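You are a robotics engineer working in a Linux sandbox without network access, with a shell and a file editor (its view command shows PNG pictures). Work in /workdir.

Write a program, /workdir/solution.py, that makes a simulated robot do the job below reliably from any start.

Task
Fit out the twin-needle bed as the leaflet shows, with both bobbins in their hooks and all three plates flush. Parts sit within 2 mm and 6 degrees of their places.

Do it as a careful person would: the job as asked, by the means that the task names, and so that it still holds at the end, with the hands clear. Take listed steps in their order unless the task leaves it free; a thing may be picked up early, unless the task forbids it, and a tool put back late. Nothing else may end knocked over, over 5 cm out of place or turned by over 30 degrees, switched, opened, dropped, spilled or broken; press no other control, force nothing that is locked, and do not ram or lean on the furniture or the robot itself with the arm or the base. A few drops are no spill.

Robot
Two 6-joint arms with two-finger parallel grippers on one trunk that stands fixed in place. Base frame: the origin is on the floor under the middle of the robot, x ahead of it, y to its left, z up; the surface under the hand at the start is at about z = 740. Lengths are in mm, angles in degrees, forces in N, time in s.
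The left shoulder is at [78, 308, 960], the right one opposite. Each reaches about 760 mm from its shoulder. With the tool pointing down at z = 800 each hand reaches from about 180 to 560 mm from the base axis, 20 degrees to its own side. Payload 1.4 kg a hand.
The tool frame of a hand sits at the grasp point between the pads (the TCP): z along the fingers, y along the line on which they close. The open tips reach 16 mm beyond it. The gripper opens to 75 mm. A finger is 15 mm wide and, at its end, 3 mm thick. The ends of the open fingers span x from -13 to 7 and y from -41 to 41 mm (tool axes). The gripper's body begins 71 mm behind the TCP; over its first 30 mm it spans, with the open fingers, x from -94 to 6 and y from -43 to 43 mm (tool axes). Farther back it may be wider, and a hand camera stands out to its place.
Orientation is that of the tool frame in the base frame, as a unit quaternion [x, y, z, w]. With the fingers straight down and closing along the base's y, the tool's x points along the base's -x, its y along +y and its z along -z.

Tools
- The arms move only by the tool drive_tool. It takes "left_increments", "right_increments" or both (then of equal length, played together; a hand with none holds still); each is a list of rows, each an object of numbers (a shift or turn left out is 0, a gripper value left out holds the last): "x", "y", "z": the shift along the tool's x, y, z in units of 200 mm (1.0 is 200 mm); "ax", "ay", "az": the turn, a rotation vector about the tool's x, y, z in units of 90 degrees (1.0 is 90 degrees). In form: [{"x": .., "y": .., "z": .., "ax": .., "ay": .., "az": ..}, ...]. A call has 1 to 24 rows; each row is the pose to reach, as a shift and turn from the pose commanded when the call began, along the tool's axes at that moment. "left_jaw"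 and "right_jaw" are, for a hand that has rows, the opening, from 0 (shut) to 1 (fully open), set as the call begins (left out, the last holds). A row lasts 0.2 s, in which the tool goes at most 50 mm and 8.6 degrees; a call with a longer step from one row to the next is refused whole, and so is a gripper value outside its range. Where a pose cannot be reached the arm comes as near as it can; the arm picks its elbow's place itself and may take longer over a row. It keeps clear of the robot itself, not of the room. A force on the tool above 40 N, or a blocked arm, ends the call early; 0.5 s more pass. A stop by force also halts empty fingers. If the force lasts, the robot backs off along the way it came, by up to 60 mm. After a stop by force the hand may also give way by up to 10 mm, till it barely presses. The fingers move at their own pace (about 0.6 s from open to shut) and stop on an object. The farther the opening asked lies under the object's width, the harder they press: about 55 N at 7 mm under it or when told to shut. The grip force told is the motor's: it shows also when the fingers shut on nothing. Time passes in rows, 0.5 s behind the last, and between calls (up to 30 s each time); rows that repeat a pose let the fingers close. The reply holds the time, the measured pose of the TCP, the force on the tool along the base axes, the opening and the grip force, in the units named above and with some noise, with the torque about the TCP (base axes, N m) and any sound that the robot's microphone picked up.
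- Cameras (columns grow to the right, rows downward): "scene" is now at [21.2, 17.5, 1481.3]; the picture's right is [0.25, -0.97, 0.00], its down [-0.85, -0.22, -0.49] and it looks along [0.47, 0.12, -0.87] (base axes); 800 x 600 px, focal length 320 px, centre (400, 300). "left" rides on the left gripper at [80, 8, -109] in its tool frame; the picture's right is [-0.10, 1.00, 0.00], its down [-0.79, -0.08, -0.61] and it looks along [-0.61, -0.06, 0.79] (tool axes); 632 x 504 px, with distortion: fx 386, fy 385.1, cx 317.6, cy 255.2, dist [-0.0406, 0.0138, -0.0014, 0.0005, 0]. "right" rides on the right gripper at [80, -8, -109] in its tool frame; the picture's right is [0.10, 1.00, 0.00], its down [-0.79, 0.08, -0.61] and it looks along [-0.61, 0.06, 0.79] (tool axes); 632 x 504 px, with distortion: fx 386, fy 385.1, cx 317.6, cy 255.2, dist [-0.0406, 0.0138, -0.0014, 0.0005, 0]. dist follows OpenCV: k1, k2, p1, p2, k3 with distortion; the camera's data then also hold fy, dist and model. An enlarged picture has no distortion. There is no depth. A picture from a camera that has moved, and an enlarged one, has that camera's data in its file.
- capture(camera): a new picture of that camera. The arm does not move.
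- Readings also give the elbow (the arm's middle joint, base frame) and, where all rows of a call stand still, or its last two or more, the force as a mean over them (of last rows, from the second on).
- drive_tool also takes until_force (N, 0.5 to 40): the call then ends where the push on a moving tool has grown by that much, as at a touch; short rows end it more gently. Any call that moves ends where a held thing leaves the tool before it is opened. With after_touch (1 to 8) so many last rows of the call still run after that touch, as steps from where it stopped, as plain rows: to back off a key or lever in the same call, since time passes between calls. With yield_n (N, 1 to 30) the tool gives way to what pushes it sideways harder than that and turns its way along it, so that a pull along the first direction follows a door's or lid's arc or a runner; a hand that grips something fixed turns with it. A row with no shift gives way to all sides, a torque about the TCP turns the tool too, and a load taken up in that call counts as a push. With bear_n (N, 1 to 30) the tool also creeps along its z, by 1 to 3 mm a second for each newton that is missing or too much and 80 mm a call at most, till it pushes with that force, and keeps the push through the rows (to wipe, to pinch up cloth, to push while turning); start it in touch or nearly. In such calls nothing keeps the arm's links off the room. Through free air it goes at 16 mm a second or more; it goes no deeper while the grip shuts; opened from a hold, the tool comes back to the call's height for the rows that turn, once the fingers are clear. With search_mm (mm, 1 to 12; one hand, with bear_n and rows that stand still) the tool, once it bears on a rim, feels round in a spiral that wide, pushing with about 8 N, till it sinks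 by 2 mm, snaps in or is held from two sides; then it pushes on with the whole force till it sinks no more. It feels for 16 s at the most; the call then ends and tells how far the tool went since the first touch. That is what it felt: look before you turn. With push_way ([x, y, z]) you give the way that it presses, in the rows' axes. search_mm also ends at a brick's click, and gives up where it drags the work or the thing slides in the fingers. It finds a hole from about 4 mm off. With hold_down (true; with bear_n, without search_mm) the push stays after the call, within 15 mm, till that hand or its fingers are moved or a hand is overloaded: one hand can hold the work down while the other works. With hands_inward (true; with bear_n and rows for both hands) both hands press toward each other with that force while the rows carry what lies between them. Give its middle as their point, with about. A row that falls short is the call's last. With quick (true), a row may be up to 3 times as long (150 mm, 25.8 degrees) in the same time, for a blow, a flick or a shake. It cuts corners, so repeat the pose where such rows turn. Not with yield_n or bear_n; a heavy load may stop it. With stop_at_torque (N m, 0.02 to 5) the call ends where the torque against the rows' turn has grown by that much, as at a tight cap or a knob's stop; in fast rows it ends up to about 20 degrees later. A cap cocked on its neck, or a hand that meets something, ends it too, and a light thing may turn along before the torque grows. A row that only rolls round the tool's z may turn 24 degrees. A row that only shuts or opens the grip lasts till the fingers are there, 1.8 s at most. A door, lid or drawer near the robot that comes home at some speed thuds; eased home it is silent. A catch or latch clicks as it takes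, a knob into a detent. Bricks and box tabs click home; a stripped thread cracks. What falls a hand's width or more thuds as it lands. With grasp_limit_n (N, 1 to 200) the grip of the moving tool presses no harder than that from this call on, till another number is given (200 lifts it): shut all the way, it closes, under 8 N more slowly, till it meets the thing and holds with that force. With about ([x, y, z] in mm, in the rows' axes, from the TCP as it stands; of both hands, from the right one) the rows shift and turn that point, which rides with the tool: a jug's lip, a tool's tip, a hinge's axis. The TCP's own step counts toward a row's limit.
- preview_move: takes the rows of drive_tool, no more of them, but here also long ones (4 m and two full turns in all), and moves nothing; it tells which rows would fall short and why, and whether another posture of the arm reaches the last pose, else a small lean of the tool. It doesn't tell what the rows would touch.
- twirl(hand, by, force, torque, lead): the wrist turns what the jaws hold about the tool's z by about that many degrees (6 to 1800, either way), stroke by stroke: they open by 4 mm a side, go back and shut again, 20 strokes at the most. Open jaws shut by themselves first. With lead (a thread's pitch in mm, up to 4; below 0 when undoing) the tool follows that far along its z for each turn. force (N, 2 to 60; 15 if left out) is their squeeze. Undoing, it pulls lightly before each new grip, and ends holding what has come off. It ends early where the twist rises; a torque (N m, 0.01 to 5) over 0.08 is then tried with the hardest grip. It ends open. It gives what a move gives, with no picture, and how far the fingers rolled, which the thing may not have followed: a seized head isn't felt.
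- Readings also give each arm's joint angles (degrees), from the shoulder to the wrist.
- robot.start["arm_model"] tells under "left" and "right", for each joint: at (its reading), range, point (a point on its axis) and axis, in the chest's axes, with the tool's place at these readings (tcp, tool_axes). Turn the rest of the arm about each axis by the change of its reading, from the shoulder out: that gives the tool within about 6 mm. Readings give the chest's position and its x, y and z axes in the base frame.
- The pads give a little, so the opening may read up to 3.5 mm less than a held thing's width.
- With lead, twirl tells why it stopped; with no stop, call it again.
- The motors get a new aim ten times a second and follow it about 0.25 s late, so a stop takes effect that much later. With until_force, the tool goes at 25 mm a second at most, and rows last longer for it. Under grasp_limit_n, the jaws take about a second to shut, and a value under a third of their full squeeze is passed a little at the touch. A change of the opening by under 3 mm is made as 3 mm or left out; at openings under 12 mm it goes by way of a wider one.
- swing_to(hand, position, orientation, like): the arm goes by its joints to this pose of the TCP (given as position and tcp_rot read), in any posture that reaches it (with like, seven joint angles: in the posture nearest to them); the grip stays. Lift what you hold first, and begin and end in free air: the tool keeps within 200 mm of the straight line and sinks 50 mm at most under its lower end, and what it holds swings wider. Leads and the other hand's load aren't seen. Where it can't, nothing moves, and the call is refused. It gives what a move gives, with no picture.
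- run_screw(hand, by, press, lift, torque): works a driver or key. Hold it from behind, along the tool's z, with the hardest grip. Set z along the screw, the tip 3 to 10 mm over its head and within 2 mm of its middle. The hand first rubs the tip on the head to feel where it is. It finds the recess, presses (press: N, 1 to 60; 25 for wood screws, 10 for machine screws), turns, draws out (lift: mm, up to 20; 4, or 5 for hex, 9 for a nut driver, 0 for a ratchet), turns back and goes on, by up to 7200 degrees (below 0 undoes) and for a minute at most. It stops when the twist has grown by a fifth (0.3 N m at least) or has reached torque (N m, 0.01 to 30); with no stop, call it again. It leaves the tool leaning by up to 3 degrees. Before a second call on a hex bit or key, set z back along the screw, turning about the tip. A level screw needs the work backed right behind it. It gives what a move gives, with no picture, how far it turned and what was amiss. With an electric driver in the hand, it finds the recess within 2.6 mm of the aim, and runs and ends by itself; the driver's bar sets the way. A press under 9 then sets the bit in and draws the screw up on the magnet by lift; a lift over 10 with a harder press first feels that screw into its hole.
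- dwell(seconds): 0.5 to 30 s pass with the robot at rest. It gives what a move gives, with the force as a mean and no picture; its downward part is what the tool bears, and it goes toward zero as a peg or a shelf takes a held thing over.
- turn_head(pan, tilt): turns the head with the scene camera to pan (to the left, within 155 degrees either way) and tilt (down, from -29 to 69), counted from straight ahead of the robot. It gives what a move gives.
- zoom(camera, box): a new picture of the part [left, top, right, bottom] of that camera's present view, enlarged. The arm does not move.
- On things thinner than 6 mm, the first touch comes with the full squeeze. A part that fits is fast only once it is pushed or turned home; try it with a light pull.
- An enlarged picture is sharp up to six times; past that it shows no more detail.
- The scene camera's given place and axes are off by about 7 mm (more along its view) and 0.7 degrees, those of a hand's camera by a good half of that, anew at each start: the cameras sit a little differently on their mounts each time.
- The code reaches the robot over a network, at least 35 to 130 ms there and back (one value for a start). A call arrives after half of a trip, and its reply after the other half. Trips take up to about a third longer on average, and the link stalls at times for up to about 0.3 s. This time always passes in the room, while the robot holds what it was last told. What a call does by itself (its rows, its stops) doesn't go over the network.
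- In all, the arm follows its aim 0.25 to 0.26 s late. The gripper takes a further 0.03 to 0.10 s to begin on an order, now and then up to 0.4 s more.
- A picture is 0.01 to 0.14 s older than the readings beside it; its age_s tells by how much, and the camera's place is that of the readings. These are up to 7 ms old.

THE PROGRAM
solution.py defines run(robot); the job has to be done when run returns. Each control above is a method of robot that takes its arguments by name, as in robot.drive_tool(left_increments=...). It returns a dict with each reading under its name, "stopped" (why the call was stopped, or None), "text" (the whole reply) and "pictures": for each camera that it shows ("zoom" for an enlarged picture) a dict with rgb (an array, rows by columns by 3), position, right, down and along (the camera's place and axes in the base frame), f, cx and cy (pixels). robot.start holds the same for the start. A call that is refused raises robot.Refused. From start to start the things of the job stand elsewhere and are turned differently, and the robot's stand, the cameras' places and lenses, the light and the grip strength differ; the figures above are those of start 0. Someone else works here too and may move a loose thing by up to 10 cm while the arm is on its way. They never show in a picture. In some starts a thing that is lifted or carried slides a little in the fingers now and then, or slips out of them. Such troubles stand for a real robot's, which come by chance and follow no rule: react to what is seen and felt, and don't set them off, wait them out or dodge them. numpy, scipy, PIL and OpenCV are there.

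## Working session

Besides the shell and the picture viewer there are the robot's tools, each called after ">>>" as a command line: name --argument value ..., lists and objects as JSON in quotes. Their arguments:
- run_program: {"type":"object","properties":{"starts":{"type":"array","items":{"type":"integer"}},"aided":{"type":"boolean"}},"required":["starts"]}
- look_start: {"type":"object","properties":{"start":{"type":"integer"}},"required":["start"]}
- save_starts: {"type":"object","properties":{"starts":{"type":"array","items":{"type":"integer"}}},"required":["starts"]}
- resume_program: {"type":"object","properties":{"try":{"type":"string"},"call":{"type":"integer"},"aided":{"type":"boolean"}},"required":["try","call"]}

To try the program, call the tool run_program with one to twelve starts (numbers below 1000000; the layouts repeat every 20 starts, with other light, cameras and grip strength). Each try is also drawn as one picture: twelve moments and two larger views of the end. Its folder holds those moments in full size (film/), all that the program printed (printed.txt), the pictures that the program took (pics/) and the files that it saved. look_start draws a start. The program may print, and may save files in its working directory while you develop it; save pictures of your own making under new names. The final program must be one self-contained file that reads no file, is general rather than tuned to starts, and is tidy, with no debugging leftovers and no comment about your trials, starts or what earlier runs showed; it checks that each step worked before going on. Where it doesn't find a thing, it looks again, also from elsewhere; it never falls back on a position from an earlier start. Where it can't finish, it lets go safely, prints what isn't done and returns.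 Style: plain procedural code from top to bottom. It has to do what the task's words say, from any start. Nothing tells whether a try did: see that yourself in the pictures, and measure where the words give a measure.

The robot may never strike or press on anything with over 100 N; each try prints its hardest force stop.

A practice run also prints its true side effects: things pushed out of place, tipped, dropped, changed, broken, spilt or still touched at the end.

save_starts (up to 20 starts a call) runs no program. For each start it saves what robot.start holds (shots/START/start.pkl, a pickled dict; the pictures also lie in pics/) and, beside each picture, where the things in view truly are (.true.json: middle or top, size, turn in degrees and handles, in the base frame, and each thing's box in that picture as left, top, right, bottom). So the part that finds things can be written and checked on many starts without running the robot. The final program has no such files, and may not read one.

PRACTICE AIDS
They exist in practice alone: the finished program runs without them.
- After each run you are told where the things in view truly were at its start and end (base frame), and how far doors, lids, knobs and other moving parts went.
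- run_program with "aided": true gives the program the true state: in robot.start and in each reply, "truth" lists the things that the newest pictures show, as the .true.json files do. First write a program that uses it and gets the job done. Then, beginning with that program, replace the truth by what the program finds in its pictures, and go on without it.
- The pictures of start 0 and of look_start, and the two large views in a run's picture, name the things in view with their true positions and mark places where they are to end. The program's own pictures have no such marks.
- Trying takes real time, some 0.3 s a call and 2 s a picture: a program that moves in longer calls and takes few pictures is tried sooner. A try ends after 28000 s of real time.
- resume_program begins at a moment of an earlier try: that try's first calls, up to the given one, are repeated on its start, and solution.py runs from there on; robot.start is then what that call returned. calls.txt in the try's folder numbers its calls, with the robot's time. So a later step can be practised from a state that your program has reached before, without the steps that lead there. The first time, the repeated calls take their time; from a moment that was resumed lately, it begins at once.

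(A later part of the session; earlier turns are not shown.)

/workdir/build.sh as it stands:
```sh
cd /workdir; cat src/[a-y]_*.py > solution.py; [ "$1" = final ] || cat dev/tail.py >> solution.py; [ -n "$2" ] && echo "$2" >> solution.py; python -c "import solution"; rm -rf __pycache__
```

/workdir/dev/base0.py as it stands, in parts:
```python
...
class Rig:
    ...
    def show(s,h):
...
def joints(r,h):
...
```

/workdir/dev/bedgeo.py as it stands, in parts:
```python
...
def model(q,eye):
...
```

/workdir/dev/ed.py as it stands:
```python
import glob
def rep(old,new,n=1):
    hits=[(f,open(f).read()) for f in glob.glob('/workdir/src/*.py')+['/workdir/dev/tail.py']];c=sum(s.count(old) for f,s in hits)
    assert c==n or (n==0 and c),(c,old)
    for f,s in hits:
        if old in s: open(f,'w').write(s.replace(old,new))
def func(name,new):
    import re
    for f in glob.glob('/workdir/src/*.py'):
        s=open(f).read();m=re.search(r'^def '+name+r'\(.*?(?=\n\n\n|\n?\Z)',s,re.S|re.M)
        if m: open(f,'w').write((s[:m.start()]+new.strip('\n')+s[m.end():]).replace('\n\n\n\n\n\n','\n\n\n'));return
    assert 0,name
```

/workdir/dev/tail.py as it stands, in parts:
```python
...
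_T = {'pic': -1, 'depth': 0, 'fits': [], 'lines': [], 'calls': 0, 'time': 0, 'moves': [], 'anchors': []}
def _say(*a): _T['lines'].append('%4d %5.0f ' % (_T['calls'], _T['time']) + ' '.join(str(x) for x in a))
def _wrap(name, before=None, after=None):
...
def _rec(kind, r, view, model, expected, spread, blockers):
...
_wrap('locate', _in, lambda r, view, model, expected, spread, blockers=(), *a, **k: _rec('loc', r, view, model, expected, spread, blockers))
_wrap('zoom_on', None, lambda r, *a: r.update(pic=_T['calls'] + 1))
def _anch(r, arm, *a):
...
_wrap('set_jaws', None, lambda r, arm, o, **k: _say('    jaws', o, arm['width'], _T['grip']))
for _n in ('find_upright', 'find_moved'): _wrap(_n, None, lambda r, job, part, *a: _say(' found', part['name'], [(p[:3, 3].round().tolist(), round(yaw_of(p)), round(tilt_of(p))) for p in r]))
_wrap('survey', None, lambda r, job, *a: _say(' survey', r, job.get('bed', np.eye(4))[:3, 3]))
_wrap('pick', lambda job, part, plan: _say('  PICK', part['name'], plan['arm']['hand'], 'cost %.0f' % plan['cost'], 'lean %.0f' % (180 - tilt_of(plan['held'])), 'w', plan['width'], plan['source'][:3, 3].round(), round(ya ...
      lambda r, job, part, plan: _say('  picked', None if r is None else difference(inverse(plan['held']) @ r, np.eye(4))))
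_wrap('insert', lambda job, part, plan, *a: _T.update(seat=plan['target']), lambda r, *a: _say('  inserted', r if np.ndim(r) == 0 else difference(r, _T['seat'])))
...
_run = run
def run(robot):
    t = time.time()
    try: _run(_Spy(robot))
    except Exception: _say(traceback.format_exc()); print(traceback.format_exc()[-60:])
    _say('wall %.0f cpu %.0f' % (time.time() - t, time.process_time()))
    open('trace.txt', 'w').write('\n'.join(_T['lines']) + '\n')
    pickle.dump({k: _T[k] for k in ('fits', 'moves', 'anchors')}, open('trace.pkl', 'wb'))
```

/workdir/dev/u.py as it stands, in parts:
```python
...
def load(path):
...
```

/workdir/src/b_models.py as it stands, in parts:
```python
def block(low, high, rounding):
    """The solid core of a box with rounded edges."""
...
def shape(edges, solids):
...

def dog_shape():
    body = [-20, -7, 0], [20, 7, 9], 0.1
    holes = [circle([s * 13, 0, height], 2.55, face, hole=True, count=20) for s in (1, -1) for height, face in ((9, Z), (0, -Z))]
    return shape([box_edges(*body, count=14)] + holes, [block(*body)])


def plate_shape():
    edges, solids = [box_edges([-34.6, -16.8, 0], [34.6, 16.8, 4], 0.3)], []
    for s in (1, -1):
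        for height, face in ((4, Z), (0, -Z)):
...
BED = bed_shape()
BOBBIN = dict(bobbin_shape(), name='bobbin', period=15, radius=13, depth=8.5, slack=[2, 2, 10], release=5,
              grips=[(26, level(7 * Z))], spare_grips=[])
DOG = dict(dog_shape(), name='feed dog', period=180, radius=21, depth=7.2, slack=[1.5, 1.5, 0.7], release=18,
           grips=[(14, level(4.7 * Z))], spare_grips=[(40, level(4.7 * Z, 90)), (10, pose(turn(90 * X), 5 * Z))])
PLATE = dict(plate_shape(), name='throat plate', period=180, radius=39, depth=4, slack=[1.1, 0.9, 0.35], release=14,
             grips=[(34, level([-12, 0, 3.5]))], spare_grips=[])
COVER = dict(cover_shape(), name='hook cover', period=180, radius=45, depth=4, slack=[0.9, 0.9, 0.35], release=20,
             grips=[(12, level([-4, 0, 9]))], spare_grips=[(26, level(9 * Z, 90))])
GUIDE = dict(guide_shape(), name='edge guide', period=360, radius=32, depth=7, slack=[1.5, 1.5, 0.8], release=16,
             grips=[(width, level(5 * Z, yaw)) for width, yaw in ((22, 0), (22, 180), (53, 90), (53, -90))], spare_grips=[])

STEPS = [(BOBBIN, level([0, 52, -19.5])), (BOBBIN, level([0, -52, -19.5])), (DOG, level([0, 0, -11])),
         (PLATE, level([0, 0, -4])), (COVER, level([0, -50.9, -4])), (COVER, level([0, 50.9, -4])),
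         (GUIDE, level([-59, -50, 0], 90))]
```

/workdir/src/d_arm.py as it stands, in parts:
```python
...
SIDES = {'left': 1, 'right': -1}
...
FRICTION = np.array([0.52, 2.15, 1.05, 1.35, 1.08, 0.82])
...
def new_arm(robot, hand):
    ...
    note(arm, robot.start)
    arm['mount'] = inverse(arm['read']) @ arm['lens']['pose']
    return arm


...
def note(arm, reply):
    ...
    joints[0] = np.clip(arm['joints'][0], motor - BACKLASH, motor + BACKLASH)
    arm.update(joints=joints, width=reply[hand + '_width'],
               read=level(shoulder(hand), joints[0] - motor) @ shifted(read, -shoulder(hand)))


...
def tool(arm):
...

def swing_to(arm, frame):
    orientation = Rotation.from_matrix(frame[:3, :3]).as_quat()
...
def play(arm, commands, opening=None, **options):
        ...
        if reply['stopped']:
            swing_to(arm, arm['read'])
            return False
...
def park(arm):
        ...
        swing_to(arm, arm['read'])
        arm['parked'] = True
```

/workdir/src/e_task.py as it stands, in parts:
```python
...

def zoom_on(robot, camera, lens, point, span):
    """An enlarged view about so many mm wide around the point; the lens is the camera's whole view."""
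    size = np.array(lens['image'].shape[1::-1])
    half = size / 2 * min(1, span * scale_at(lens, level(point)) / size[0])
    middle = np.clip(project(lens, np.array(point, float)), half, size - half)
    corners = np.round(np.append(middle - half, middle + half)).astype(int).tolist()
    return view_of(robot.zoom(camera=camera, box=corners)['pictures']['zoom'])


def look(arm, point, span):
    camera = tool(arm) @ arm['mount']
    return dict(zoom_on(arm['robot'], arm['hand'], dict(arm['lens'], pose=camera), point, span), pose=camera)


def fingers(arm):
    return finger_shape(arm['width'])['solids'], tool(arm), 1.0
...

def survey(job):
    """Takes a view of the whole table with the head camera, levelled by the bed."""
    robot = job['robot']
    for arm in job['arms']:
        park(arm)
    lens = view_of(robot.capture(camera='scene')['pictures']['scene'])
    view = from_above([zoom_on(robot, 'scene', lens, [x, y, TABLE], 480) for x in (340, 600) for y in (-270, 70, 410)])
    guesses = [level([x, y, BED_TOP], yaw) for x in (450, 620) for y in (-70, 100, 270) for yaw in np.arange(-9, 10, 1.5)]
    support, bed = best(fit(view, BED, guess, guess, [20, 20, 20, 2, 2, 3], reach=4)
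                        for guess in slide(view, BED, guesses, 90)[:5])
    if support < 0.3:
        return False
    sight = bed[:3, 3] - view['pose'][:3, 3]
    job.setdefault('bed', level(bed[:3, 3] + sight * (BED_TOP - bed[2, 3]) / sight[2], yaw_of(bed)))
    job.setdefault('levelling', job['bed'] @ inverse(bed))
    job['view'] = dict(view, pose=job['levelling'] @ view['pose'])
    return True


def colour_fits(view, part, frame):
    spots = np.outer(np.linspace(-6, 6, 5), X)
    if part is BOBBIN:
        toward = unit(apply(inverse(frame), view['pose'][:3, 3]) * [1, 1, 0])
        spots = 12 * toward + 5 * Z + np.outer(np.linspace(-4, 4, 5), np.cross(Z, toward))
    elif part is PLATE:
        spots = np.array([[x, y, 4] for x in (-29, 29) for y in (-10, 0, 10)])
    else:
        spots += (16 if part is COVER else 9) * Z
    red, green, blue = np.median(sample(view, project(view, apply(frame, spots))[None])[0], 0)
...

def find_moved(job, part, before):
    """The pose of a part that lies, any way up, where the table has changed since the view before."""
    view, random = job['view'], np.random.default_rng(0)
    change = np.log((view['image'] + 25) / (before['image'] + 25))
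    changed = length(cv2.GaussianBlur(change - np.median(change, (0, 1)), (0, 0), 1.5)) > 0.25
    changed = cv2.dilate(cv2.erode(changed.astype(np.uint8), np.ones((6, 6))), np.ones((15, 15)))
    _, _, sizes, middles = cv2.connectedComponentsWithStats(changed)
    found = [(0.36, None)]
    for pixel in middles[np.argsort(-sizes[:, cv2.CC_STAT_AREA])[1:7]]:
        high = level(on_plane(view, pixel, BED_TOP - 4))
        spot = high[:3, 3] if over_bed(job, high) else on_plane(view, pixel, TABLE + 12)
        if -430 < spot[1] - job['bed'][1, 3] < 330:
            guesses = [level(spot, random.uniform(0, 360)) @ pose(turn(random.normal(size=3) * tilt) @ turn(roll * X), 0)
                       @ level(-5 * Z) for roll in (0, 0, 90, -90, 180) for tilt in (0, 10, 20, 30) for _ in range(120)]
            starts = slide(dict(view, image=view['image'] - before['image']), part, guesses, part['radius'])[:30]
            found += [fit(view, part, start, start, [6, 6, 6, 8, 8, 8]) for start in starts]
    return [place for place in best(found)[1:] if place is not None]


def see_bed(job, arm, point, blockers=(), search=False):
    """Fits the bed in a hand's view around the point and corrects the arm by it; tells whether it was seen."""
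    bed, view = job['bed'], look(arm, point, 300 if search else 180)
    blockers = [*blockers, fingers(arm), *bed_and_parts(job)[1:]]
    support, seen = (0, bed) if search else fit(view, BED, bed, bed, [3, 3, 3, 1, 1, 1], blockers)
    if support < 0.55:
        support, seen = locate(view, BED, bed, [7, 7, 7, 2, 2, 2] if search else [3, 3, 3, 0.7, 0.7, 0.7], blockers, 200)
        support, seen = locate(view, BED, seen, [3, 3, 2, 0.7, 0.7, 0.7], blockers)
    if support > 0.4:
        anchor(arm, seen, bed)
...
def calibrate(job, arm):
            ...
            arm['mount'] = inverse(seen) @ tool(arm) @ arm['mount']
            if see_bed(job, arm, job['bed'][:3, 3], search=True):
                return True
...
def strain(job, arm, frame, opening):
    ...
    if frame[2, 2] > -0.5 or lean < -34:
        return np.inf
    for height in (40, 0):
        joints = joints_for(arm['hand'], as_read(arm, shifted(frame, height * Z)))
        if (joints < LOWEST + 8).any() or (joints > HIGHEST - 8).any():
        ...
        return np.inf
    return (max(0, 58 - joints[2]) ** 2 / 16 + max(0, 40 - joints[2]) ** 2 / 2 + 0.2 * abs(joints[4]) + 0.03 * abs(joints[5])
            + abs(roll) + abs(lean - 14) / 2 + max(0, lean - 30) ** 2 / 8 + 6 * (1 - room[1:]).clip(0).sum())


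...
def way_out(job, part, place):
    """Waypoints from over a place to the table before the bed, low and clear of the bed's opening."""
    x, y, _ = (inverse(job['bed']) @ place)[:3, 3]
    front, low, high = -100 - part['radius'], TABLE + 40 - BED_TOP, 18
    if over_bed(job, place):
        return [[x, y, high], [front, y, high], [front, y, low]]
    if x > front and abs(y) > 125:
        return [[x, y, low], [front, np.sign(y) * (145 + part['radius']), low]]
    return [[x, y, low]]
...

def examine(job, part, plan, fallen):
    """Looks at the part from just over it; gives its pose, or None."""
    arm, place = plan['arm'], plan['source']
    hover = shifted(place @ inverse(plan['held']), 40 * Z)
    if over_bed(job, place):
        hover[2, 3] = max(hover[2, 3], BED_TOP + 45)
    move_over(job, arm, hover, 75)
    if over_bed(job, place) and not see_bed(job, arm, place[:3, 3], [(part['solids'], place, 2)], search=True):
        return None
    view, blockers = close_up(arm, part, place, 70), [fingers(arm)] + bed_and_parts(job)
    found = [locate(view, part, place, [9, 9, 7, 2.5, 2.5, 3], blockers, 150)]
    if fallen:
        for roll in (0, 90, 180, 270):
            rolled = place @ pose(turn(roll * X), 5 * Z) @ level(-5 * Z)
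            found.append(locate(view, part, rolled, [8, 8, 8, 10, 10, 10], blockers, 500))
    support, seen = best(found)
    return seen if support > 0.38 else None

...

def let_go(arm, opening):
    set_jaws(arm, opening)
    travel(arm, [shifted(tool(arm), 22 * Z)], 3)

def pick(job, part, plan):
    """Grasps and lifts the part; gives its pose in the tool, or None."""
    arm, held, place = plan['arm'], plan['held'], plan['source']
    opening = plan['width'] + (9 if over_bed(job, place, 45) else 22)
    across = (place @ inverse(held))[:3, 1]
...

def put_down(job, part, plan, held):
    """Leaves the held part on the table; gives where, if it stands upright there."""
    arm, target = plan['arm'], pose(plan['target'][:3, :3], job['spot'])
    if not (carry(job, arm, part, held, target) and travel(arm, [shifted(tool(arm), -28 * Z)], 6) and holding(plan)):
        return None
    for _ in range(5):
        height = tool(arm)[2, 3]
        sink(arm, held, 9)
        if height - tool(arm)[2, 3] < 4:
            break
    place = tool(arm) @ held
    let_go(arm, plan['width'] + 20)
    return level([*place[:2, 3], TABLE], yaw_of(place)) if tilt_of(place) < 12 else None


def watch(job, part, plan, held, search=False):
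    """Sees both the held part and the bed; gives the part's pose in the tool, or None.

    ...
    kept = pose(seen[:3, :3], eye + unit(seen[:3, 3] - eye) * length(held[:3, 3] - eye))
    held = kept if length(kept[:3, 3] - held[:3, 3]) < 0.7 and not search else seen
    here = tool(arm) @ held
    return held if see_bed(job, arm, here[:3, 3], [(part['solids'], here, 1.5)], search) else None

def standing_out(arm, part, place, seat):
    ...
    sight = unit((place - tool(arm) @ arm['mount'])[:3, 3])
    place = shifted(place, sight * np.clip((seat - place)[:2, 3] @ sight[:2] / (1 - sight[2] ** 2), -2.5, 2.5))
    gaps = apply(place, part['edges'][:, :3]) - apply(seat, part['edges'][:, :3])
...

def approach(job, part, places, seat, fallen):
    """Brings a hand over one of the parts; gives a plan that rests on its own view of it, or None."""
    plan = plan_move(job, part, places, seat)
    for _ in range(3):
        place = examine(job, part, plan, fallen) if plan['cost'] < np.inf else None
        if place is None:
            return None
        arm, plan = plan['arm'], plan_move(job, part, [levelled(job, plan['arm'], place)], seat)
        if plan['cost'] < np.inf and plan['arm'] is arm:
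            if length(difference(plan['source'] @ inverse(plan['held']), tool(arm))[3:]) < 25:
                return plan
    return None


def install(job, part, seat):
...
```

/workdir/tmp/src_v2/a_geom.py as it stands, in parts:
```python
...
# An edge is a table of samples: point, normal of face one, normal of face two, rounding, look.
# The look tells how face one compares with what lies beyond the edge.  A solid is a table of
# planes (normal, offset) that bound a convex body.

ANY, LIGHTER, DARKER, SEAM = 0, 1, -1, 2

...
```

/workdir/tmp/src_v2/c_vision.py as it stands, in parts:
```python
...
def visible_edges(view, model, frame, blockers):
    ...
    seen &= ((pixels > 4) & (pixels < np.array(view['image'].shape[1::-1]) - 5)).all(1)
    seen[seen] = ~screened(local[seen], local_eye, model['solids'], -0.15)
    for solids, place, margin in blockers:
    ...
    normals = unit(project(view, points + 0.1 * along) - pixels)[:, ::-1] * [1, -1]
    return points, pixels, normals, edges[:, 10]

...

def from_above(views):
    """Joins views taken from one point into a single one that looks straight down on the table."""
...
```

```bash
cd /workdir && grep -h "left the tool" runs/01*/trace.txt | cut -c1-200 | head -3; cd dev && python - <<'E'
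from ed import *
func('dog_shape','''
def dog_shape():
    body = [-20, -7.05, 0], [20, 7.05, 9.25], 0.3
    holes = [circle([s * 13, 0, height], 2.42, face, LIGHTER, hole=True, rounding=0.26, count=20)
             for s in (1, -1) for height, face in ((9.25, Z), (0, -Z))]
    teeth = [straight([x + s * 0.55, t * 3.5, 10.2], [x + s * 0.55, t * 6.7, 10.2], Z, s * X, LIGHTER, 0.3, count=1)
             for x in 2.89 * np.arange(-6.5, 7) for s in (1, -1) for t in (1, -1)]
    return shape([box_edges(*body, count=14)] + holes + teeth, [block(*body)])
''')
rep("depth=8.5, slack","depth=8.3, slack");rep("depth=7.2,","depth=7.3,");rep("-19.5]","-19.2]",2);rep("level([0, 0, -11])","level([0, 0, -10.6])")
rep('''def from_above(views):''','''def evidence(view, model, found, blockers):
    """Weighs a fit against fits of the same shape in which other edges show."""
    return (found[0] - 0.3) * len(visible_edges(view, model, found[1], blockers)[0])


def locate_tumbled(view, outlines, model, spot, distance, blockers):
    """Searches the outlines for the shape lying any way up near the spot, and fits it in the view."""
    random = np.random.default_rng(0)
    guesses = [level(spot, random.uniform(0, 360)) @ pose(turn(random.normal(size=3) * tilt) @ turn(roll * X), 0) @ level(-5 * Z)
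               for roll in (0, 0, 90, -90, 180) for tilt in (0, 10, 20, 30) for _ in range(120)]
    found = [fit(view, model, start, start, [6, 6, 6, 8, 8, 8], blockers)
             for start in slide(outlines, model, guesses, distance)[:30]]
    frame = max(found, key=lambda one: evidence(view, model, one, blockers))[1]
    middle = level(model['edges'][:, 2].mean() * Z)
    found += [locate(view, model, frame @ middle @ pose(turn(flip), 0) @ inverse(middle), [4, 4, 4, 5, 5, 5], blockers)
              for flip in (0 * X, 180 * X, 180 * Y, 180 * Z, 90 * X, -90 * X)]
    return max(found, key=lambda one: evidence(view, model, one, blockers))


def from_above(views):''')
func('swing_to','''
def take_aim(arm):
    """Puts the arm's command on the pose where it stands, since all rows count from that command."""
    arm['aim'] = arm['read']
    orientation = Rotation.from_matrix(arm['aim'][:3, :3]).as_quat().tolist()
    try:
        note(arm, arm['robot'].swing_to(hand=arm['hand'], position=arm['aim'][:3, 3].tolist(), orientation=orientation))
    except arm['robot'].Refused:
        pass
''')
rep("swing_to(arm, arm['read'])","take_aim(arm)",3)
rep("""        arm['parked'] = True""","""        arm.update(parked=True, friction=(arm['friction'] + FRICTION) / 2)""")
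func('zoom_on','''
def zoom_on(robot, camera, lens, point, span):
    """The reply to a zoom about so many mm wide around the point; the lens is the camera's whole view."""
    size = np.array(lens['image'].shape[1::-1])
    half = size / 2 * min(1, span * scale_at(lens, level(point)) / size[0])
    middle = np.clip(project(lens, np.array(point, float)), half, size - half)
    return robot.zoom(camera=camera, box=np.round(np.append(middle - half, middle + half)).astype(int).tolist())
''')
func('look','''
def look(arm, point, span):
    reply = zoom_on(arm['robot'], arm['hand'], dict(arm['lens'], pose=tool(arm) @ arm['mount']), point, span)
    note(arm, reply)
    return dict(view_of(reply['pictures']['zoom']), pose=tool(arm) @ arm['mount'])
''')
func('survey','''
def survey(job):
    """Takes a view of the whole table with the head camera."""
    robot = job['robot']
    for arm in job['arms']:
        park(arm)
    lens = view_of(robot.capture(camera='scene')['pictures']['scene'])
    replies = [zoom_on(robot, 'scene', lens, [x, y, TABLE], 480) for x in (340, 600) for y in (-270, 70, 410)]
    view = from_above([view_of(reply['pictures']['zoom']) for reply in replies])
    job['view'] = dict(view, pose=job['levelling'] @ view['pose'])


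def find_bed(job):
    """Finds the bed, and from it how the head camera errs; tells whether it was seen."""
    for pan, tilt in ((0, 58), (14, 52), (-14, 64)):
        job['robot'].turn_head(pan=pan, tilt=tilt)
        survey(job)
        view = job['view']
        guesses = [level([x, y, BED_TOP], yaw) for x in (450, 620) for y in (-70, 100, 270) for yaw in np.arange(-9, 10, 1.5)]
        support, bed = best(fit(view, BED, guess, guess, [20, 20, 20, 2, 2, 3], reach=4)
                            for guess in slide(view, BED, guesses, 90)[:5])
        if support > 0.3:
            sight = bed[:3, 3] - view['pose'][:3, 3]
            job['bed'] = level(bed[:3, 3] + sight * (BED_TOP - bed[2, 3]) / sight[2], yaw_of(bed))
            job['levelling'] = job['bed'] @ inverse(bed)
            return True
    return False
''')
rep("spots = np.array([[x, y, 4] for x","spots = np.array([[x, y, 2] for x")
rep("(16 if part is COVER else 9) * Z","(11 if part is COVER else 5) * Z")
func('find_upright','''
def find_upright(job, part, view, spots):
    """The poses of the parts of this kind that stand upright near the spots, off the bed."""
    starts, places = [], []
    for guess in slide(view, part, [level(spot, yaw) for spot in spots for yaw in range(0, part['period'], 6)], 80)[:400]:
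        if len(starts) < 12 and sum(length(guess[:3, 3] - other[:3, 3]) < 15 for other in starts) < 3:
            on_bed = over_bed(job, level(on_plane(view, project(view, guess[:3, 3]), BED_TOP)))
            starts += [guess] if colour_fits(view, part, guess) and not on_bed else []
    for support, frame in sorted((fit(view, part, start, start, [20, 20, 6, 2, 2, 10]) for start in starts),
                                 key=lambda found: -found[0]):
        if support > 0.48 and all(length(frame[:3, 3] - other[:3, 3]) > 24 for other in places):
            places.append(level(frame[:3, 3], yaw_of(frame)))
    return places


def around_bed(job):
    return [apply(job['bed'], [x, y, TABLE + 12 - BED_TOP]) for x in (-280, -130, 20) for y in range(-400, 360, 150)]


def find_by_hand(job, part):
    """Looks over the table with the hands' cameras until an upright part of this kind shows."""
    for spot in around_bed(job):
        arm = min(job['arms'], key=lambda arm: length(spot - shoulder(arm['hand'])))
        hover = pose(attitude(bearing(arm['hand'], level(spot)), -10), spot + 130 * Z - 70 * unit(spot - shoulder(arm['hand'])))
        if strain(job, arm, hover, 75) < 100:
            move_over(job, arm, hover, 75)
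            places = untried(job, find_upright(job, part, look(arm, spot, 330), [spot]))
            if places:
                return places
    return []
''')
func('find_moved','''
def find_moved(job, part, before):
    """The poses, likeliest first, of a part that lies where the table has changed since the view before."""
    view, found = job['view'], []
    change = np.log((view['image'] + 25) / (before['image'] + 25))
    changed = length(cv2.GaussianBlur(change - np.median(change, (0, 1)), (0, 0), 1.5)) > 0.25
    changed = cv2.dilate(cv2.erode(changed.astype(np.uint8), np.ones((6, 6))), np.ones((15, 15)))
    _, _, sizes, middles = cv2.connectedComponentsWithStats(changed)
    outlines = dict(view, image=view['image'] - before['image'])
    for pixel in middles[np.argsort(-sizes[:, cv2.CC_STAT_AREA])[1:7]]:
        high = level(on_plane(view, pixel, BED_TOP - 4))
        spot = high[:3, 3] if over_bed(job, high) else on_plane(view, pixel, TABLE + 12)
        if -430 < spot[1] - job['bed'][1, 3] < 430:
            found.append(locate_tumbled(view, outlines, part, spot, part['radius'], bed_and_parts(job)))
    found.sort(key=lambda one: -evidence(view, part, one, bed_and_parts(job)))
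    return [place for support, place in found if support > 0.33 and colour_fits(view, part, place)]


def untried(job, places):
    return [place for place in places if all(length((place - other)[:2, 3]) > 12 for other in job['empty'])]


def search(job, part, before, last_seen):
    """Where to look next for a lost part: where the table has changed, where it was last, then anywhere."""
    survey(job)
    return (untried(job, find_moved(job, part, before) + last_seen)[:1]
            or untried(job, find_upright(job, part, job['view'], around_bed(job))) or find_by_hand(job, part))
''')
rep("def see_bed(job, arm, point, blockers=(), search=False):","def see_bed(job, arm, point, blockers=(), afresh=False):")
rep("300 if search else 180","300 if afresh else 180");rep("(0, bed) if search else","(0, bed) if afresh else");rep("2, 2, 2] if search else","2, 2, 2] if afresh else")
rep("search=True","afresh=True",3);rep("held, search=False","held, afresh=False");rep("and not search else","and not afresh else");rep("1.5)], search)","1.5)], afresh)")
rep("""        return np.inf
    return (max(0, 58""","""        return np.inf
    misses = sum((length(difference(frame, other).reshape(2, 3)) < [20, 25]).all() for other in job['missed'])
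    return (60 * misses + max(0, 58""")
rep(" + 0.2 * abs(joints[4]) + 0.03 * abs(joints[5])\n            + abs(roll) + abs(lean - 14) / 2 + max(0, lean - 30) ** 2 / 8 + 6 *",
    " + 0.2 * abs(joints[4])\n            + 0.03 * abs(joints[5]) + abs(roll) + abs(lean - 14) / 2 + max(0, lean - 30) ** 2 / 8\n            + 6 *")
rep("""    x, y, _ = (inverse(job['bed']) @ place)[:3, 3]
    front, low, high = -100 - part['radius'], TABLE + 40 - BED_TOP, 18""","""    x, y, z = (inverse(job['bed']) @ place)[:3, 3]
    front, low, high = -100 - part['radius'], TABLE + 44 - BED_TOP, 20""")
rep("""[front, y, low]]
    if x > front""","""[front, y, low]]
    low = max(low, z + 14)
    if x > front""")
func('examine','''
def examine(job, part, plan, fallen):
    """Looks at the part from just over it; gives its pose, or None."""
    arm, place = plan['arm'], plan['source']
    hover = shifted(place @ inverse(plan['held']), (70 if fallen else 40) * Z)
    if over_bed(job, place):
        hover[2, 3] = max(hover[2, 3], BED_TOP + 45)
    move_over(job, arm, hover, 75)
    if over_bed(job, place) and not see_bed(job, arm, place[:3, 3], [(part['solids'], place, 2)], afresh=True):
        return None
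    view, blockers = close_up(arm, part, place, 100 if fallen else 70), [fingers(arm)] + bed_and_parts(job)
    found = [locate(view, part, place, [9, 9, 7, 2.5, 2.5, 3], blockers, 150)]
    if fallen:
        found.append(locate_tumbled(view, view, part, apply(place, 5 * Z), 45, blockers))
    support, seen = max(found, key=lambda one: evidence(view, part, one, blockers))
    return levelled(job, arm, seen) if support > 0.38 else None
''')
rep("def pick(job, part, plan):","def pick(job, part, plan, fallen):")
rep("(9 if over_bed(job, place, 45) else 22)","(10 if fallen or over_bed(job, place, 45) else 22)")
rep("""    let_go(arm, opening)
    return None""","""    job['missed'].append(plan['source'] @ inverse(plan['held']))
    let_go(arm, opening)
    return None""")
func('put_down','''
def put_down(job, part, plan, held):
    """Leaves the held part on the table, unless it is lost on the way; gives where, if it stands upright."""
    arm, target = plan['arm'], pose(plan['target'][:3, :3], job['spot'])
    if carry(job, arm, part, held, target):
        travel(arm, [shifted(tool(arm), -28 * Z)], 6)
    for _ in range(12):
        if not holding(plan):
            return None
        height = tool(arm)[2, 3]
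        sink(arm, held, 9)
        if height - tool(arm)[2, 3] < 4:
            break
    place = tool(arm) @ held
    let_go(arm, plan['width'] + 20)
    return level([*place[:2, 3], TABLE], yaw_of(place)) if tilt_of(place) < 12 else None
''')
rep("""    place = shifted(place, sight * np.clip((seat - place)[:2, 3] @ sight[:2] / (1 - sight[2] ** 2), -2.5, 2.5))""",
"""    doubt = 0.8 * part['depth'] - 1.5
    place = shifted(place, sight * np.clip((seat - place)[:2, 3] @ sight[:2] / (1 - sight[2] ** 2), -doubt, doubt))""")
func('approach','''
def approach(job, part, places, seat, fallen):
    """Brings a hand over one of the parts; gives a plan that rests on its own view of it, or None."""
    plan = first = plan_move(job, part, places, seat)
    for attempt in range(3):
        place = examine(job, part, plan, fallen and not attempt) if plan['cost'] < np.inf else None
        if place is None:
            break
        if length(difference(place, plan['source'])[3:]) < 7 and (attempt or not fallen):
            return dict(plan, source=place)
        plan = plan_move(job, part, [place], seat)
    job['empty'].append(first['source'])
    return None
''')
func('install','''
def is_seated(job, arm, part, place, seat):
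    return any(standing_out(arm, part, place, way) < 1.5 for way in ways_round(part, seat)
               if length(difference(way, place)[3:]) < 8)


def install(job, part, seat):
    """Fetches a part of this kind and fits it, looking for it again wherever it is lost."""
    survey(job)
    job.update(spot=free_spot(job), empty=[], missed=[])
    before, last_seen, fallen = job['view'], [], False
    places = find_upright(job, part, before, around_bed(job))
    for _ in range(14):
        if not places:
            places, fallen = search(job, part, before, last_seen), True
        plan = approach(job, part, places, seat, fallen) if places else None
        if plan is None:
            places, job['empty'] = [], job['empty'] if places else []
            continue
        arm, place = plan['arm'], None
        if is_seated(job, arm, part, plan['source'], seat):
            return True
        held = pick(job, part, plan, fallen)
        if held is not None and plan['direct'] and insert(job, part, plan, held):
            let_go(arm, plan['width'] + part['release'])
            place = inspect(job, arm, part, plan['target'])
            if place is not None and is_seated(job, arm, part, place, seat):
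                return True
        elif held is not None and holding(plan):
            place = put_down(job, part, plan, held)
        below = tool(arm) @ plan['held']
        last_seen = [level([*below[:2, 3], BED_TOP - 5 if over_bed(job, below) else TABLE + 5], yaw_of(below))]
        places, fallen, job['empty'] = [] if place is None else [place], False, []
    return False
''')
rep("is_seated(job, arm","is_seated(arm",3)
func('easiest','''
def ways_round(part, place):
    """The poses in which the part looks as it does in this one."""
    ways = [place @ level(0, yaw) for yaw in range(0, 360, part['period'])]
    if part is BOBBIN or part is PLATE:
        ways += [way @ pose(turn(180 * X), part['edges'][:, 2].max().round() * Z) for way in ways]
    return ways


def easiest(job, arm, part, place, held, width):
    """The least strain over the ways round of the part, and that pose of it."""
    return min(((strain(job, arm, way @ inverse(held), width + 7), way) for way in ways_round(part, place)),
               key=lambda way: way[0])
''')
func('run','''
def run(robot):
    job = {'robot': robot, 'arms': [new_arm(robot, hand) for hand in SIDES], 'levelling': np.eye(4), 'fitted': []}
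    for arm in job['arms']:
        take_aim(arm)
    if find_bed(job) and all(calibrate(job, arm) for arm in job['arms']):
        for part, seat in STEPS:
            if not install(job, part, job['bed'] @ seat):
                break
            job['fitted'].append((part, seat))
    for arm in job['arms']:
        park(arm)
    missing = [part['name'] for part, _ in STEPS[len(job['fitted']):]]
    print('Not fitted: ' + ', '.join(missing) if missing else 'The bed is fitted out.')
''')
# tracer
rep("_wrap('zoom_on', None, lambda r, *a: r.update(pic=_T['calls'] + 1))","_wrap('look', None, lambda r, *a: r.update(pic=_T['calls'] + 1))\n_wrap('locate_tumbled', _in, lambda r, view, o, model, spot, d, blockers: _rec('tum', r, view, model, level(spot), [9] * 6, blockers))")
rep("_wrap('survey', None, lambda r, job, *a: _say(' survey', r, job.get('bed', np.eye(4))[:3, 3]))",
"""_T['surveys'] = []
def _surv(r, job):
    _say(' survey', len(_T['surveys'])); cv2.imwrite('survey%d.jpg' % len(_T['surveys']), job['view']['image'][:, :, ::-1].clip(0, 255).astype('u1'), [1, 97])
    _T['surveys'].append(dict(view={k: job['view'][k] for k in ('f', 'centre', 'pose')}, bed=job.get('bed'), fitted=len(job['fitted'])))
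_wrap('survey', None, _surv)
DROPS = ()
_play, _carry = play, carry
def carry(job, arm, part, held, target):
    _T.setdefault('rng', np.random.default_rng(int(job['bed'][0, 3] * 1000)))
    _T['drop'] = part['name'].split()[-1] in DROPS and _T.get('dropped') != len(job['fitted']) and (over_bed(job, target) or _T['rng'].random() < .3)
    if _T['drop']: _T['dropped'] = len(job['fitted'])
    return _carry(job, arm, part, held, target)
def play(arm, commands, opening=None, **o):
    if not _T.get('drop'): return _play(arm, commands, opening, **o)
    _T['drop'] = False; k = _T['rng'].integers(1, len(commands) - 3)
    _play(arm, commands[:k]); _play(arm, commands[k:k + 3], arm['width'] + 20); _play(arm, [arm['joints']] * 4, 0)
    _say('!! TEST left the tool', tool(arm)[:3, 3]); return False""")
rep("('fits', 'moves', 'anchors')","('fits', 'moves', 'anchors', 'surveys')")
rep("lambda job, part, plan: _say('  PICK'","lambda job, part, plan, f: _say('  PICK'");rep("lambda r, job, part, plan: _say('  picked'","lambda r, job, part, plan, f: _say('  picked'")
E
cd .. && sh build.sh && cat > dev/t22.py <<'E'
from lib import *
import u,types,sys
_fit=fit
for s in map(int,sys.argv[1:]):
  d=pickle.load(open(f'../shots/{s}/start.pkl','rb'));L=u.survey(s);it=iter([L[1],L[2],L[3]]*4)
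  robot=types.SimpleNamespace(start=d,turn_head=lambda **k:0,capture=lambda **k:{'pictures':{'scene':L[0]}},zoom=lambda **k:{'pictures':{'zoom':next(it)}})
  job={'robot':robot,'arms':[new_arm(robot,h) for h in SIDES],'fitted':[],'levelling':np.eye(4),'missed':[],'empty':[]}
  for a in job['arms']: a['parked']=True
  find_bed(job);survey(job);out=[]
  for part in (BOBBIN,DOG,PLATE,COVER,GUIDE):
    P=find_upright(job,part,job['view'],around_bed(job))
    out.append(part['name'][-3:]+' '+','.join('%.2f'%fit(job['view'],part,p,p,[20,20,6,2,2,10])[0] for p in P))
  print(s,*out,flush=True)
E
cd dev; (python t22.py 0 1 2 3 4 5 6 7 8 9 > ../tmp/o1 2>&1 &  python t22.py 10 11 12 13 14 15 16 17 18 19 > ../tmp/o2 2>&1; wait); cat ../tmp/o1 ../tmp/o2
```

```text
 102   142 !! STOPPED drive_tool stopped in row 5 (left hand): the held thing left the tool; the commanded pose is now the measured one
  32    44 !! STOPPED drive_tool stopped in row 20 (right hand): the held thing left the tool; the commanded pose is now the measured one
  33    34 !! STOPPED drive_tool stopped in row 6 (left hand): the held thing left the tool; the commanded pose is now the measured one
0 bin 0.66,0.59 dog 0.55 ate 0.66 ver 0.57,0.57 ide 0.62
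1 bin 0.66,0.60 dog 0.58 ate 0.68 ver 0.63,0.58 ide 0.71
2 bin 0.64,0.65 dog 0.56 ate 0.69 ver 0.58,0.57 ide 0.63
3 bin 0.65,0.49 dog  ate 0.71 ver 0.62,0.61 ide 0.49
4 bin 0.58,0.51 dog 0.52 ate 0.69 ver 0.63,0.61 ide 0.65
5 bin 0.60,0.53 dog 0.52 ate 0.61 ver 0.58,0.58 ide 0.57
6 bin 0.65,0.60 dog 0.50 ate 0.66 ver 0.60,0.57 ide 0.63
7 bin 0.56,0.56 dog 0.54 ate 0.65 ver 0.58,0.56 ide 0.64
8 bin 0.70,0.64 dog 0.53 ate 0.69 ver 0.57,0.56 ide 0.64
9 bin 0.71,0.69 dog 0.54 ate 0.67 ver 0.62,0.58 ide 0.66
10 bin 0.70,0.62 dog 0.56 ate 0.68 ver 0.57,0.57 ide 0.76
11 bin 0.62,0.48 dog 0.54 ate 0.66 ver 0.56,0.55 ide 0.61
12 bin 0.63,0.52 dog 0.55 ate 0.68 ver 0.61,0.58 ide 0.59
13 bin 0.58,0.49 dog 0.50 ate 0.62 ver 0.57,0.56 ide 0.59
14 bin 0.71,0.61 dog 0.56 ate 0.72 ver 0.64,0.56 ide 0.63
15 bin 0.69,0.66 dog 0.51 ate 0.68 ver 0.59,0.59 ide 0.56
16 bin 0.66,0.49 dog 0.57 ate 0.70 ver 0.57,0.57 ide 0.65
17 bin 0.58,0.52 dog 0.49 ate 0.70 ver 0.61,0.61 ide 0.68
18 bin 0.74,0.73 dog 0.53 ate 0.73 ver 0.63,0.60 ide 0.60
19 bin 0.72,0.61 dog 0.56 ate 0.73 ver 0.61,0.57 ide 0.66
```

```bash
cd /workdir/dev && python - <<'E'
from ed import *
rep("ANY, LIGHTER, DARKER, SEAM = 0, 1, -1, 2","ANY, LIGHTER, DARKER, SEAM, FINE = 0, 1, -1, 2, 3")
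rep("""# The look tells how face one compares with what lies beyond the edge.  A solid is a table of
# planes (normal, offset) that bound a convex body.""","""# The look tells how face one compares with what lies beyond the edge; a fine edge is a lighter one
# that shows only from near.  A solid is a table of planes (normal, offset) that bound a convex body.""")
rep("Z, s * X, LIGHTER, 0.3, count=1","Z, s * X, FINE, 0.3, count=1")
rep("""    seen[seen] = ~screened(local[seen]""","""    seen &= (model['edges'][:, 10] != FINE) | (scale_at(view, frame) > 2.5)
    seen[seen] = ~screened(local[seen]""")
rep("return points, pixels, normals, edges[:, 10]","return points, pixels, normals, np.where(edges[:, 10] == FINE, LIGHTER, edges[:, 10])")
rep("starts += [guess] if colour_fits(view, part, guess) and not on_bed else []","starts += untried(job, [guess]) if colour_fits(view, part, guess) and not on_bed else []")
rep("if support > 0.48 and all(length(frame[:3, 3] - other[:3, 3]) > 24 for other in places):","if support > (0.48 if places else 0.38) and all(length((frame - other)[:3, 3]) > 24 for other in places):")
rep("untried(job, find_upright(job, part, look(arm, spot, 330), [spot]))","find_upright(job, part, look(arm, spot, 330), [spot])")
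rep("untried(job, find_upright(job, part, job['view'], around_bed(job)))","find_upright(job, part, job['view'], around_bed(job))")
E
python t22.py 3 17; cd ..; sh build.sh dev "CAP = 1000; DROPS = ('bobbin', 'dog', 'plate', 'cover', 'guide')"
```

```text
3 bin 0.65,0.49 dog 0.63 ate 0.71 ver 0.62,0.61 ide 0.49
17 bin 0.58,0.52 dog 0.68 ate 0.70 ver 0.61,0.61 ide 0.68
```

>>> run_program --starts '[21,25,26,27]'

```text
start 21: the program ran to its end; ended at 19 s after 16 calls; force stops 0; side effects: none; picture: runs/016_start21/film.png
truly, at the start (base frame, mm): topstitch bobbin middle [497.0, -155.0, 762.0], turned -104.0 degrees; hook cover middle [465.0, 283.0, 765.0], turned -1.0 degrees; topstitch bobbin middle [555.0, -170.0, 762.0], turned -104.0 degrees; hook cover middle [565.0, 281.0, 765.0], turned -1.0 degrees; twin feed dog middle [439.0, -140.0, 762.0], turned -14.0 degrees; brass throat plate middle [375.0, 284.0, 759.0], turned -1.0 degrees; edge guide middle [376.0, -124.0, 758.0], turned -104.0 degrees; bobbin board middle [463.0, -146.0, 750.0], turned -104.0 degrees; plate board middle [475.0, 282.0, 748.0], turned -91.0 degrees
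truly, at the end (base frame, mm): topstitch bobbin middle [497.0, -155.0, 762.0], turned -104.0 degrees; hook cover middle [465.0, 283.0, 765.0], turned -1.0 degrees; topstitch bobbin middle [555.0, -170.0, 762.0], turned -104.0 degrees; hook cover middle [565.0, 281.0, 765.0], turned -1.0 degrees; twin feed dog middle [439.0, -140.0, 762.0], turned -14.0 degrees; brass throat plate middle [375.0, 284.0, 759.0], turned -1.0 degrees; edge guide middle [376.0, -124.0, 758.0], turned -104.0 degrees; plate board middle [475.0, 282.0, 748.0], turned -91.0 degrees; leaflet middle [749.0, 170.0, 873.0], turned -90.0 degrees; bobbin board middle [463.0, -146.0, 750.0], turned -104.0 degrees; tension disc middle [550.0, -565.0, 759.0], turned -90.0 degrees; tension disc middle [610.0, -565.0, 759.0], turned -90.0 degrees; disc board middle [610.0, -625.0, 750.0], turned -90.0 degrees; felt washer middle [670.0, -565.0, 759.0], turned -90.0 degrees
~~~~~^^^^^^^^^^^^^^^^^^^^^^^^
KeyError: 'left_joint angles'

start 25: the program ran to its end; ended at 18 s after 16 calls; force stops 0; side effects: none; picture: runs/016_start25/film.png
truly, at the start (base frame, mm): topstitch bobbin middle [503.0, -125.0, 762.0], turned -60.0 degrees; hook cover middle [459.0, 327.0, 765.0], turned -7.0 degrees; topstitch bobbin middle [555.0, -95.0, 762.0], turned -60.0 degrees; hook cover middle [558.0, 315.0, 765.0], turned -7.0 degrees; twin feed dog middle [451.0, -154.0, 762.0], turned 30.0 degrees; brass throat plate middle [370.0, 338.0, 759.0], turned -7.0 degrees; edge guide middle [394.0, -186.0, 758.0], turned -60.0 degrees; bobbin board middle [472.0, -142.0, 750.0], turned -60.0 degrees; plate board middle [469.0, 326.0, 748.0], turned -97.0 degrees; tension disc middle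 [550.0, -515.0, 759.0], turned -90.0 degrees
truly, at the end (base frame, mm): topstitch bobbin middle [503.0, -125.0, 762.0], turned -60.0 degrees; hook cover middle [459.0, 327.0, 765.0], turned -7.0 degrees; topstitch bobbin middle [555.0, -95.0, 762.0], turned -60.0 degrees; hook cover middle [558.0, 315.0, 765.0], turned -7.0 degrees; twin feed dog middle [451.0, -154.0, 762.0], turned 30.0 degrees; brass throat plate middle [370.0, 338.0, 759.0], turned -7.0 degrees; edge guide middle [394.0, -186.0, 758.0], turned -60.0 degrees; plate board middle [469.0, 326.0, 748.0], turned -97.0 degrees; leaflet middle [742.0, 219.0, 873.0], turned -91.0 degrees; bobbin board middle [472.0, -142.0, 750.0], turned -60.0 degrees; tension disc middle [550.0, -515.0, 759.0], turned -90.0 degrees; tension disc middle [610.0, -515.0, 759.0], turned -90.0 degrees; disc board middle [610.0, -575.0, 750.0], turned -90.0 degrees; felt washer middle [670.0, -515.0, 759.0], turned -90.0 degrees
~~~~~^^^^^^^^^^^^^^^^^^^^^^^^
KeyError: 'left_joint angles'

start 26: the program ran to its end; ended at 21 s after 16 calls; force stops 0; side effects: none; picture: runs/016_start26/film.png
truly, at the start (base frame, mm): topstitch bobbin middle [435.0, -122.0, 762.0], turned -69.0 degrees; hook cover middle [389.0, 310.0, 765.0], turned 5.0 degrees; topstitch bobbin middle [491.0, -101.0, 762.0], turned -69.0 degrees; hook cover middle [489.0, 319.0, 765.0], turned 5.0 degrees; twin feed dog middle [379.0, -144.0, 762.0], turned 21.0 degrees; brass throat plate middle [299.0, 303.0, 759.0], turned 5.0 degrees; edge guide middle [318.0, -167.0, 758.0], turned -69.0 degrees; bobbin board middle [402.0, -135.0, 750.0], turned -69.0 degrees; plate board middle [399.0, 311.0, 748.0],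 turned -85.0 degrees; tension disc middle [550.0, -515.0, 759.0], turned -90.0 degrees
truly, at the end (base frame, mm): topstitch bobbin middle [435.0, -122.0, 762.0], turned -69.0 degrees; hook cover middle [389.0, 310.0, 765.0], turned 5.0 degrees; topstitch bobbin middle [491.0, -101.0, 762.0], turned -69.0 degrees; hook cover middle [489.0, 319.0, 765.0], turned 5.0 degrees; twin feed dog middle [379.0, -144.0, 762.0], turned 21.0 degrees; brass throat plate middle [299.0, 303.0, 759.0], turned 5.0 degrees; edge guide middle [318.0, -167.0, 758.0], turned -69.0 degrees; plate board middle [399.0, 311.0, 748.0], turned -85.0 degrees; bobbin board middle [402.0, -135.0, 750.0], turned -69.0 degrees; tension disc middle [550.0, -515.0, 759.0], turned -90.0 degrees; leaflet middle [789.0, 221.0, 873.0], turned -91.0 degrees; tension disc middle [610.0, -515.0, 759.0], turned -90.0 degrees; disc board middle [610.0, -575.0, 750.0], turned -90.0 degrees; felt washer middle [670.0, -515.0, 759.0], turned -90.0 degrees
~~~~~^^^^^^^^^^^^^^^^^^^^^^^^
KeyError: 'left_joint angles'

start 27: the program ran to its end; ended at 19 s after 16 calls; force stops 0; side effects: none; picture: runs/016_start27/film.png
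truly, at the start (base frame, mm): topstitch bobbin middle [529.0, -139.0, 762.0], turned -90.0 degrees; hook cover middle [389.0, 401.0, 765.0], turned 5.0 degrees; topstitch bobbin middle [589.0, -139.0, 762.0], turned -90.0 degrees; hook cover middle [488.0, 410.0, 765.0], turned 5.0 degrees; twin feed dog middle [469.0, -139.0, 762.0], turned 0.0 degrees; brass throat plate middle [299.0, 393.0, 759.0], turned 5.0 degrees; edge guide middle [404.0, -138.0, 758.0], turned -90.0 degrees; bobbin board middle [494.0, -139.0, 750.0], turned -90.0 degrees; plate board middle [399.0, 402.0, 748.0], turned -85.0 degrees
truly, at the end (base frame, mm): topstitch bobbin middle [529.0, -139.0, 762.0], turned -90.0 degrees; hook cover middle [389.0, 401.0, 765.0], turned 5.0 degrees; topstitch bobbin middle [589.0, -139.0, 762.0], turned -90.0 degrees; hook cover middle [488.0, 410.0, 765.0], turned 5.0 degrees; twin feed dog middle [469.0, -139.0, 762.0], turned 0.0 degrees; brass throat plate middle [299.0, 393.0, 759.0], turned 5.0 degrees; edge guide middle [404.0, -138.0, 758.0], turned -90.0 degrees; plate board middle [399.0, 402.0, 748.0], turned -85.0 degrees; leaflet middle [749.0, 271.0, 873.0], turned -88.0 degrees; tension disc middle [550.0, -465.0, 759.0], turned -90.0 degrees; tension disc middle [610.0, -465.0, 759.0], turned -90.0 degrees; bobbin board middle [494.0, -139.0, 750.0], turned -90.0 degrees; disc board middle [610.0, -525.0, 750.0], turned -90.0 degrees; felt washer middle [670.0, -465.0, 759.0], turned -90.0 degrees
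~~~~~^^^^^^^^^^^^^^^^^^^^^^^^
KeyError: 'left_joint angles'
```

```bash
cd /workdir/dev && python - <<'E'
from ed import *
func('zoom_on','''
def zoom_on(robot, camera, lens, point, span):
    """An enlarged view about so many mm wide around the point; the lens is the camera's whole view."""
    size = np.array(lens['image'].shape[1::-1])
    half = size / 2 * min(1, span * scale_at(lens, level(point)) / size[0])
    middle = np.clip(project(lens, np.array(point, float)), half, size - half)
    corners = np.round(np.append(middle - half, middle + half)).astype(int).tolist()
    return view_of(robot.zoom(camera=camera, box=corners)['pictures']['zoom'])
''')
func('look','''
def look(arm, point, span):
    """A hand's view around the point; it also tells how the arm has crept since its last readings."""
    view = zoom_on(arm['robot'], arm['hand'], dict(arm['lens'], pose=tool(arm) @ arm['mount']), point, span)
    arm['read'] = arm['backlash'] @ view['pose'] @ arm['tool_in_camera']
    return dict(view, pose=tool(arm) @ arm['mount'])
''')
rep("""    replies = [zoom_on(robot, 'scene', lens, [x, y, TABLE], 480) for x in (340, 600) for y in (-270, 70, 410)]
    view = from_above([view_of(reply['pictures']['zoom']) for reply in replies])""","""    view = from_above([zoom_on(robot, 'scene', lens, [x, y, TABLE], 480) for x in (340, 600) for y in (-270, 70, 410)])""")
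rep("""    arm.update(joints=joints, width=reply[hand + '_width'],
               read=level(shoulder(hand), joints[0] - motor) @ shifted(read, -shoulder(hand)))""",
"""    backlash = level(shoulder(hand), joints[0] - motor) @ level(-shoulder(hand))
    arm.update(joints=joints, width=reply[hand + '_width'], backlash=backlash, read=backlash @ read)""")
rep("""@ arm['lens']['pose']
""","""@ arm['lens']['pose']
    arm['tool_in_camera'] = inverse(arm['backlash'] @ arm['lens']['pose']) @ arm['read']
""")
E
cd ..; sh build.sh dev "CAP = 1000; DROPS = ('bobbin', 'dog', 'plate', 'cover', 'guide')"
```

```text
(no output)
```

>>> run_program --starts '[21,25]'

```text
start 21: the program ran to its end; ended at 1547 s after 907 calls; force stops 0; side effects: none; picture: runs/017_start21/film.png
truly, at the start (base frame, mm): topstitch bobbin middle [497.0, -155.0, 762.0], turned -104.0 degrees; hook cover middle [465.0, 283.0, 765.0], turned -1.0 degrees; topstitch bobbin middle [555.0, -170.0, 762.0], turned -104.0 degrees; hook cover middle [565.0, 281.0, 765.0], turned -1.0 degrees; twin feed dog middle [439.0, -140.0, 762.0], turned -14.0 degrees; brass throat plate middle [375.0, 284.0, 759.0], turned -1.0 degrees; edge guide middle [376.0, -124.0, 758.0], turned -104.0 degrees; bobbin board middle [463.0, -146.0, 750.0], turned -104.0 degrees; plate board middle [475.0, 282.0, 748.0], turned -91.0 degrees
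truly, at the end (base frame, mm): hook cover middle [550.0, 9.0, 804.0], turned -90.0 degrees; hook cover middle [550.0, 111.0, 804.0], turned 90.0 degrees; twin feed dog middle [550.0, 60.0, 794.0], turned 90.0 degrees; brass throat plate middle [550.0, 60.0, 798.0], turned -90.0 degrees; edge guide middle [491.0, 10.0, 809.0], turned -89.0 degrees; plate board middle [475.0, 282.0, 748.0], turned -91.0 degrees; tension disc middle [550.0, -565.0, 759.0], turned -90.0 degrees; tension disc middle [610.0, -565.0, 759.0], turned -90.0 degrees; bobbin board middle [463.0, -146.0, 750.0], turned -104.0 degrees; disc board middle [610.0, -625.0, 750.0], turned -90.0 degrees; felt washer middle [670.0, -565.0, 759.0], turned -90.0 degrees
truly, parts that move: blue kit box lid flap turns from 90 (shut) to 0 (open) degrees: 0 at the start, 0 to 0 on the way, 0 at the end
The bed is fitted out.

start 25: the program ran to its end; ended at 762 s after 538 calls; force stops 0; side effects: none; picture: runs/017_start25/film.png
truly, at the start (base frame, mm): topstitch bobbin middle [503.0, -125.0, 762.0], turned -60.0 degrees; hook cover middle [459.0, 327.0, 765.0], turned -7.0 degrees; topstitch bobbin middle [555.0, -95.0, 762.0], turned -60.0 degrees; hook cover middle [558.0, 315.0, 765.0], turned -7.0 degrees; twin feed dog middle [451.0, -154.0, 762.0], turned 30.0 degrees; brass throat plate middle [370.0, 338.0, 759.0], turned -7.0 degrees; edge guide middle [394.0, -186.0, 758.0], turned -60.0 degrees; bobbin board middle [472.0, -142.0, 750.0], turned -60.0 degrees; plate board middle [469.0, 326.0, 748.0], turned -97.0 degrees; tension disc middle [550.0, -515.0, 759.0], turned -90.0 degrees
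truly, at the end (base frame, mm): topstitch bobbin middle [549.0, 162.0, 787.0], turned 15.0 degrees; hook cover middle [459.0, 327.0, 765.0], turned -7.0 degrees; topstitch bobbin middle [550.0, 58.0, 787.0], turned -44.0 degrees; hook cover middle [558.0, 315.0, 765.0], turned -7.0 degrees; twin feed dog middle [550.0, 110.0, 794.0], turned -90.0 degrees; brass throat plate middle [550.0, 110.0, 798.0], turned -90.0 degrees; edge guide middle [393.0, -186.0, 758.0], turned -60.0 degrees; plate board middle [469.0, 326.0, 748.0], turned -97.0 degrees; tension disc middle [550.0, -515.0, 759.0], turned -90.0 degrees; tension disc middle [610.0, -515.0, 759.0], turned -90.0 degrees; bobbin board middle [472.0, -142.0, 750.0], turned -60.0 degrees; disc board middle [610.0, -575.0, 750.0], turned -90.0 degrees; felt washer middle [670.0, -515.0, 759.0], turned -90.0 degrees
truly, parts that move: blue kit box lid flap turns from 90 (shut) to 0 (open) degrees: 0 at the start, 0 to 0 on the way, 0 at the end
Not fitted: hook cover, hook cover, edge guide
```

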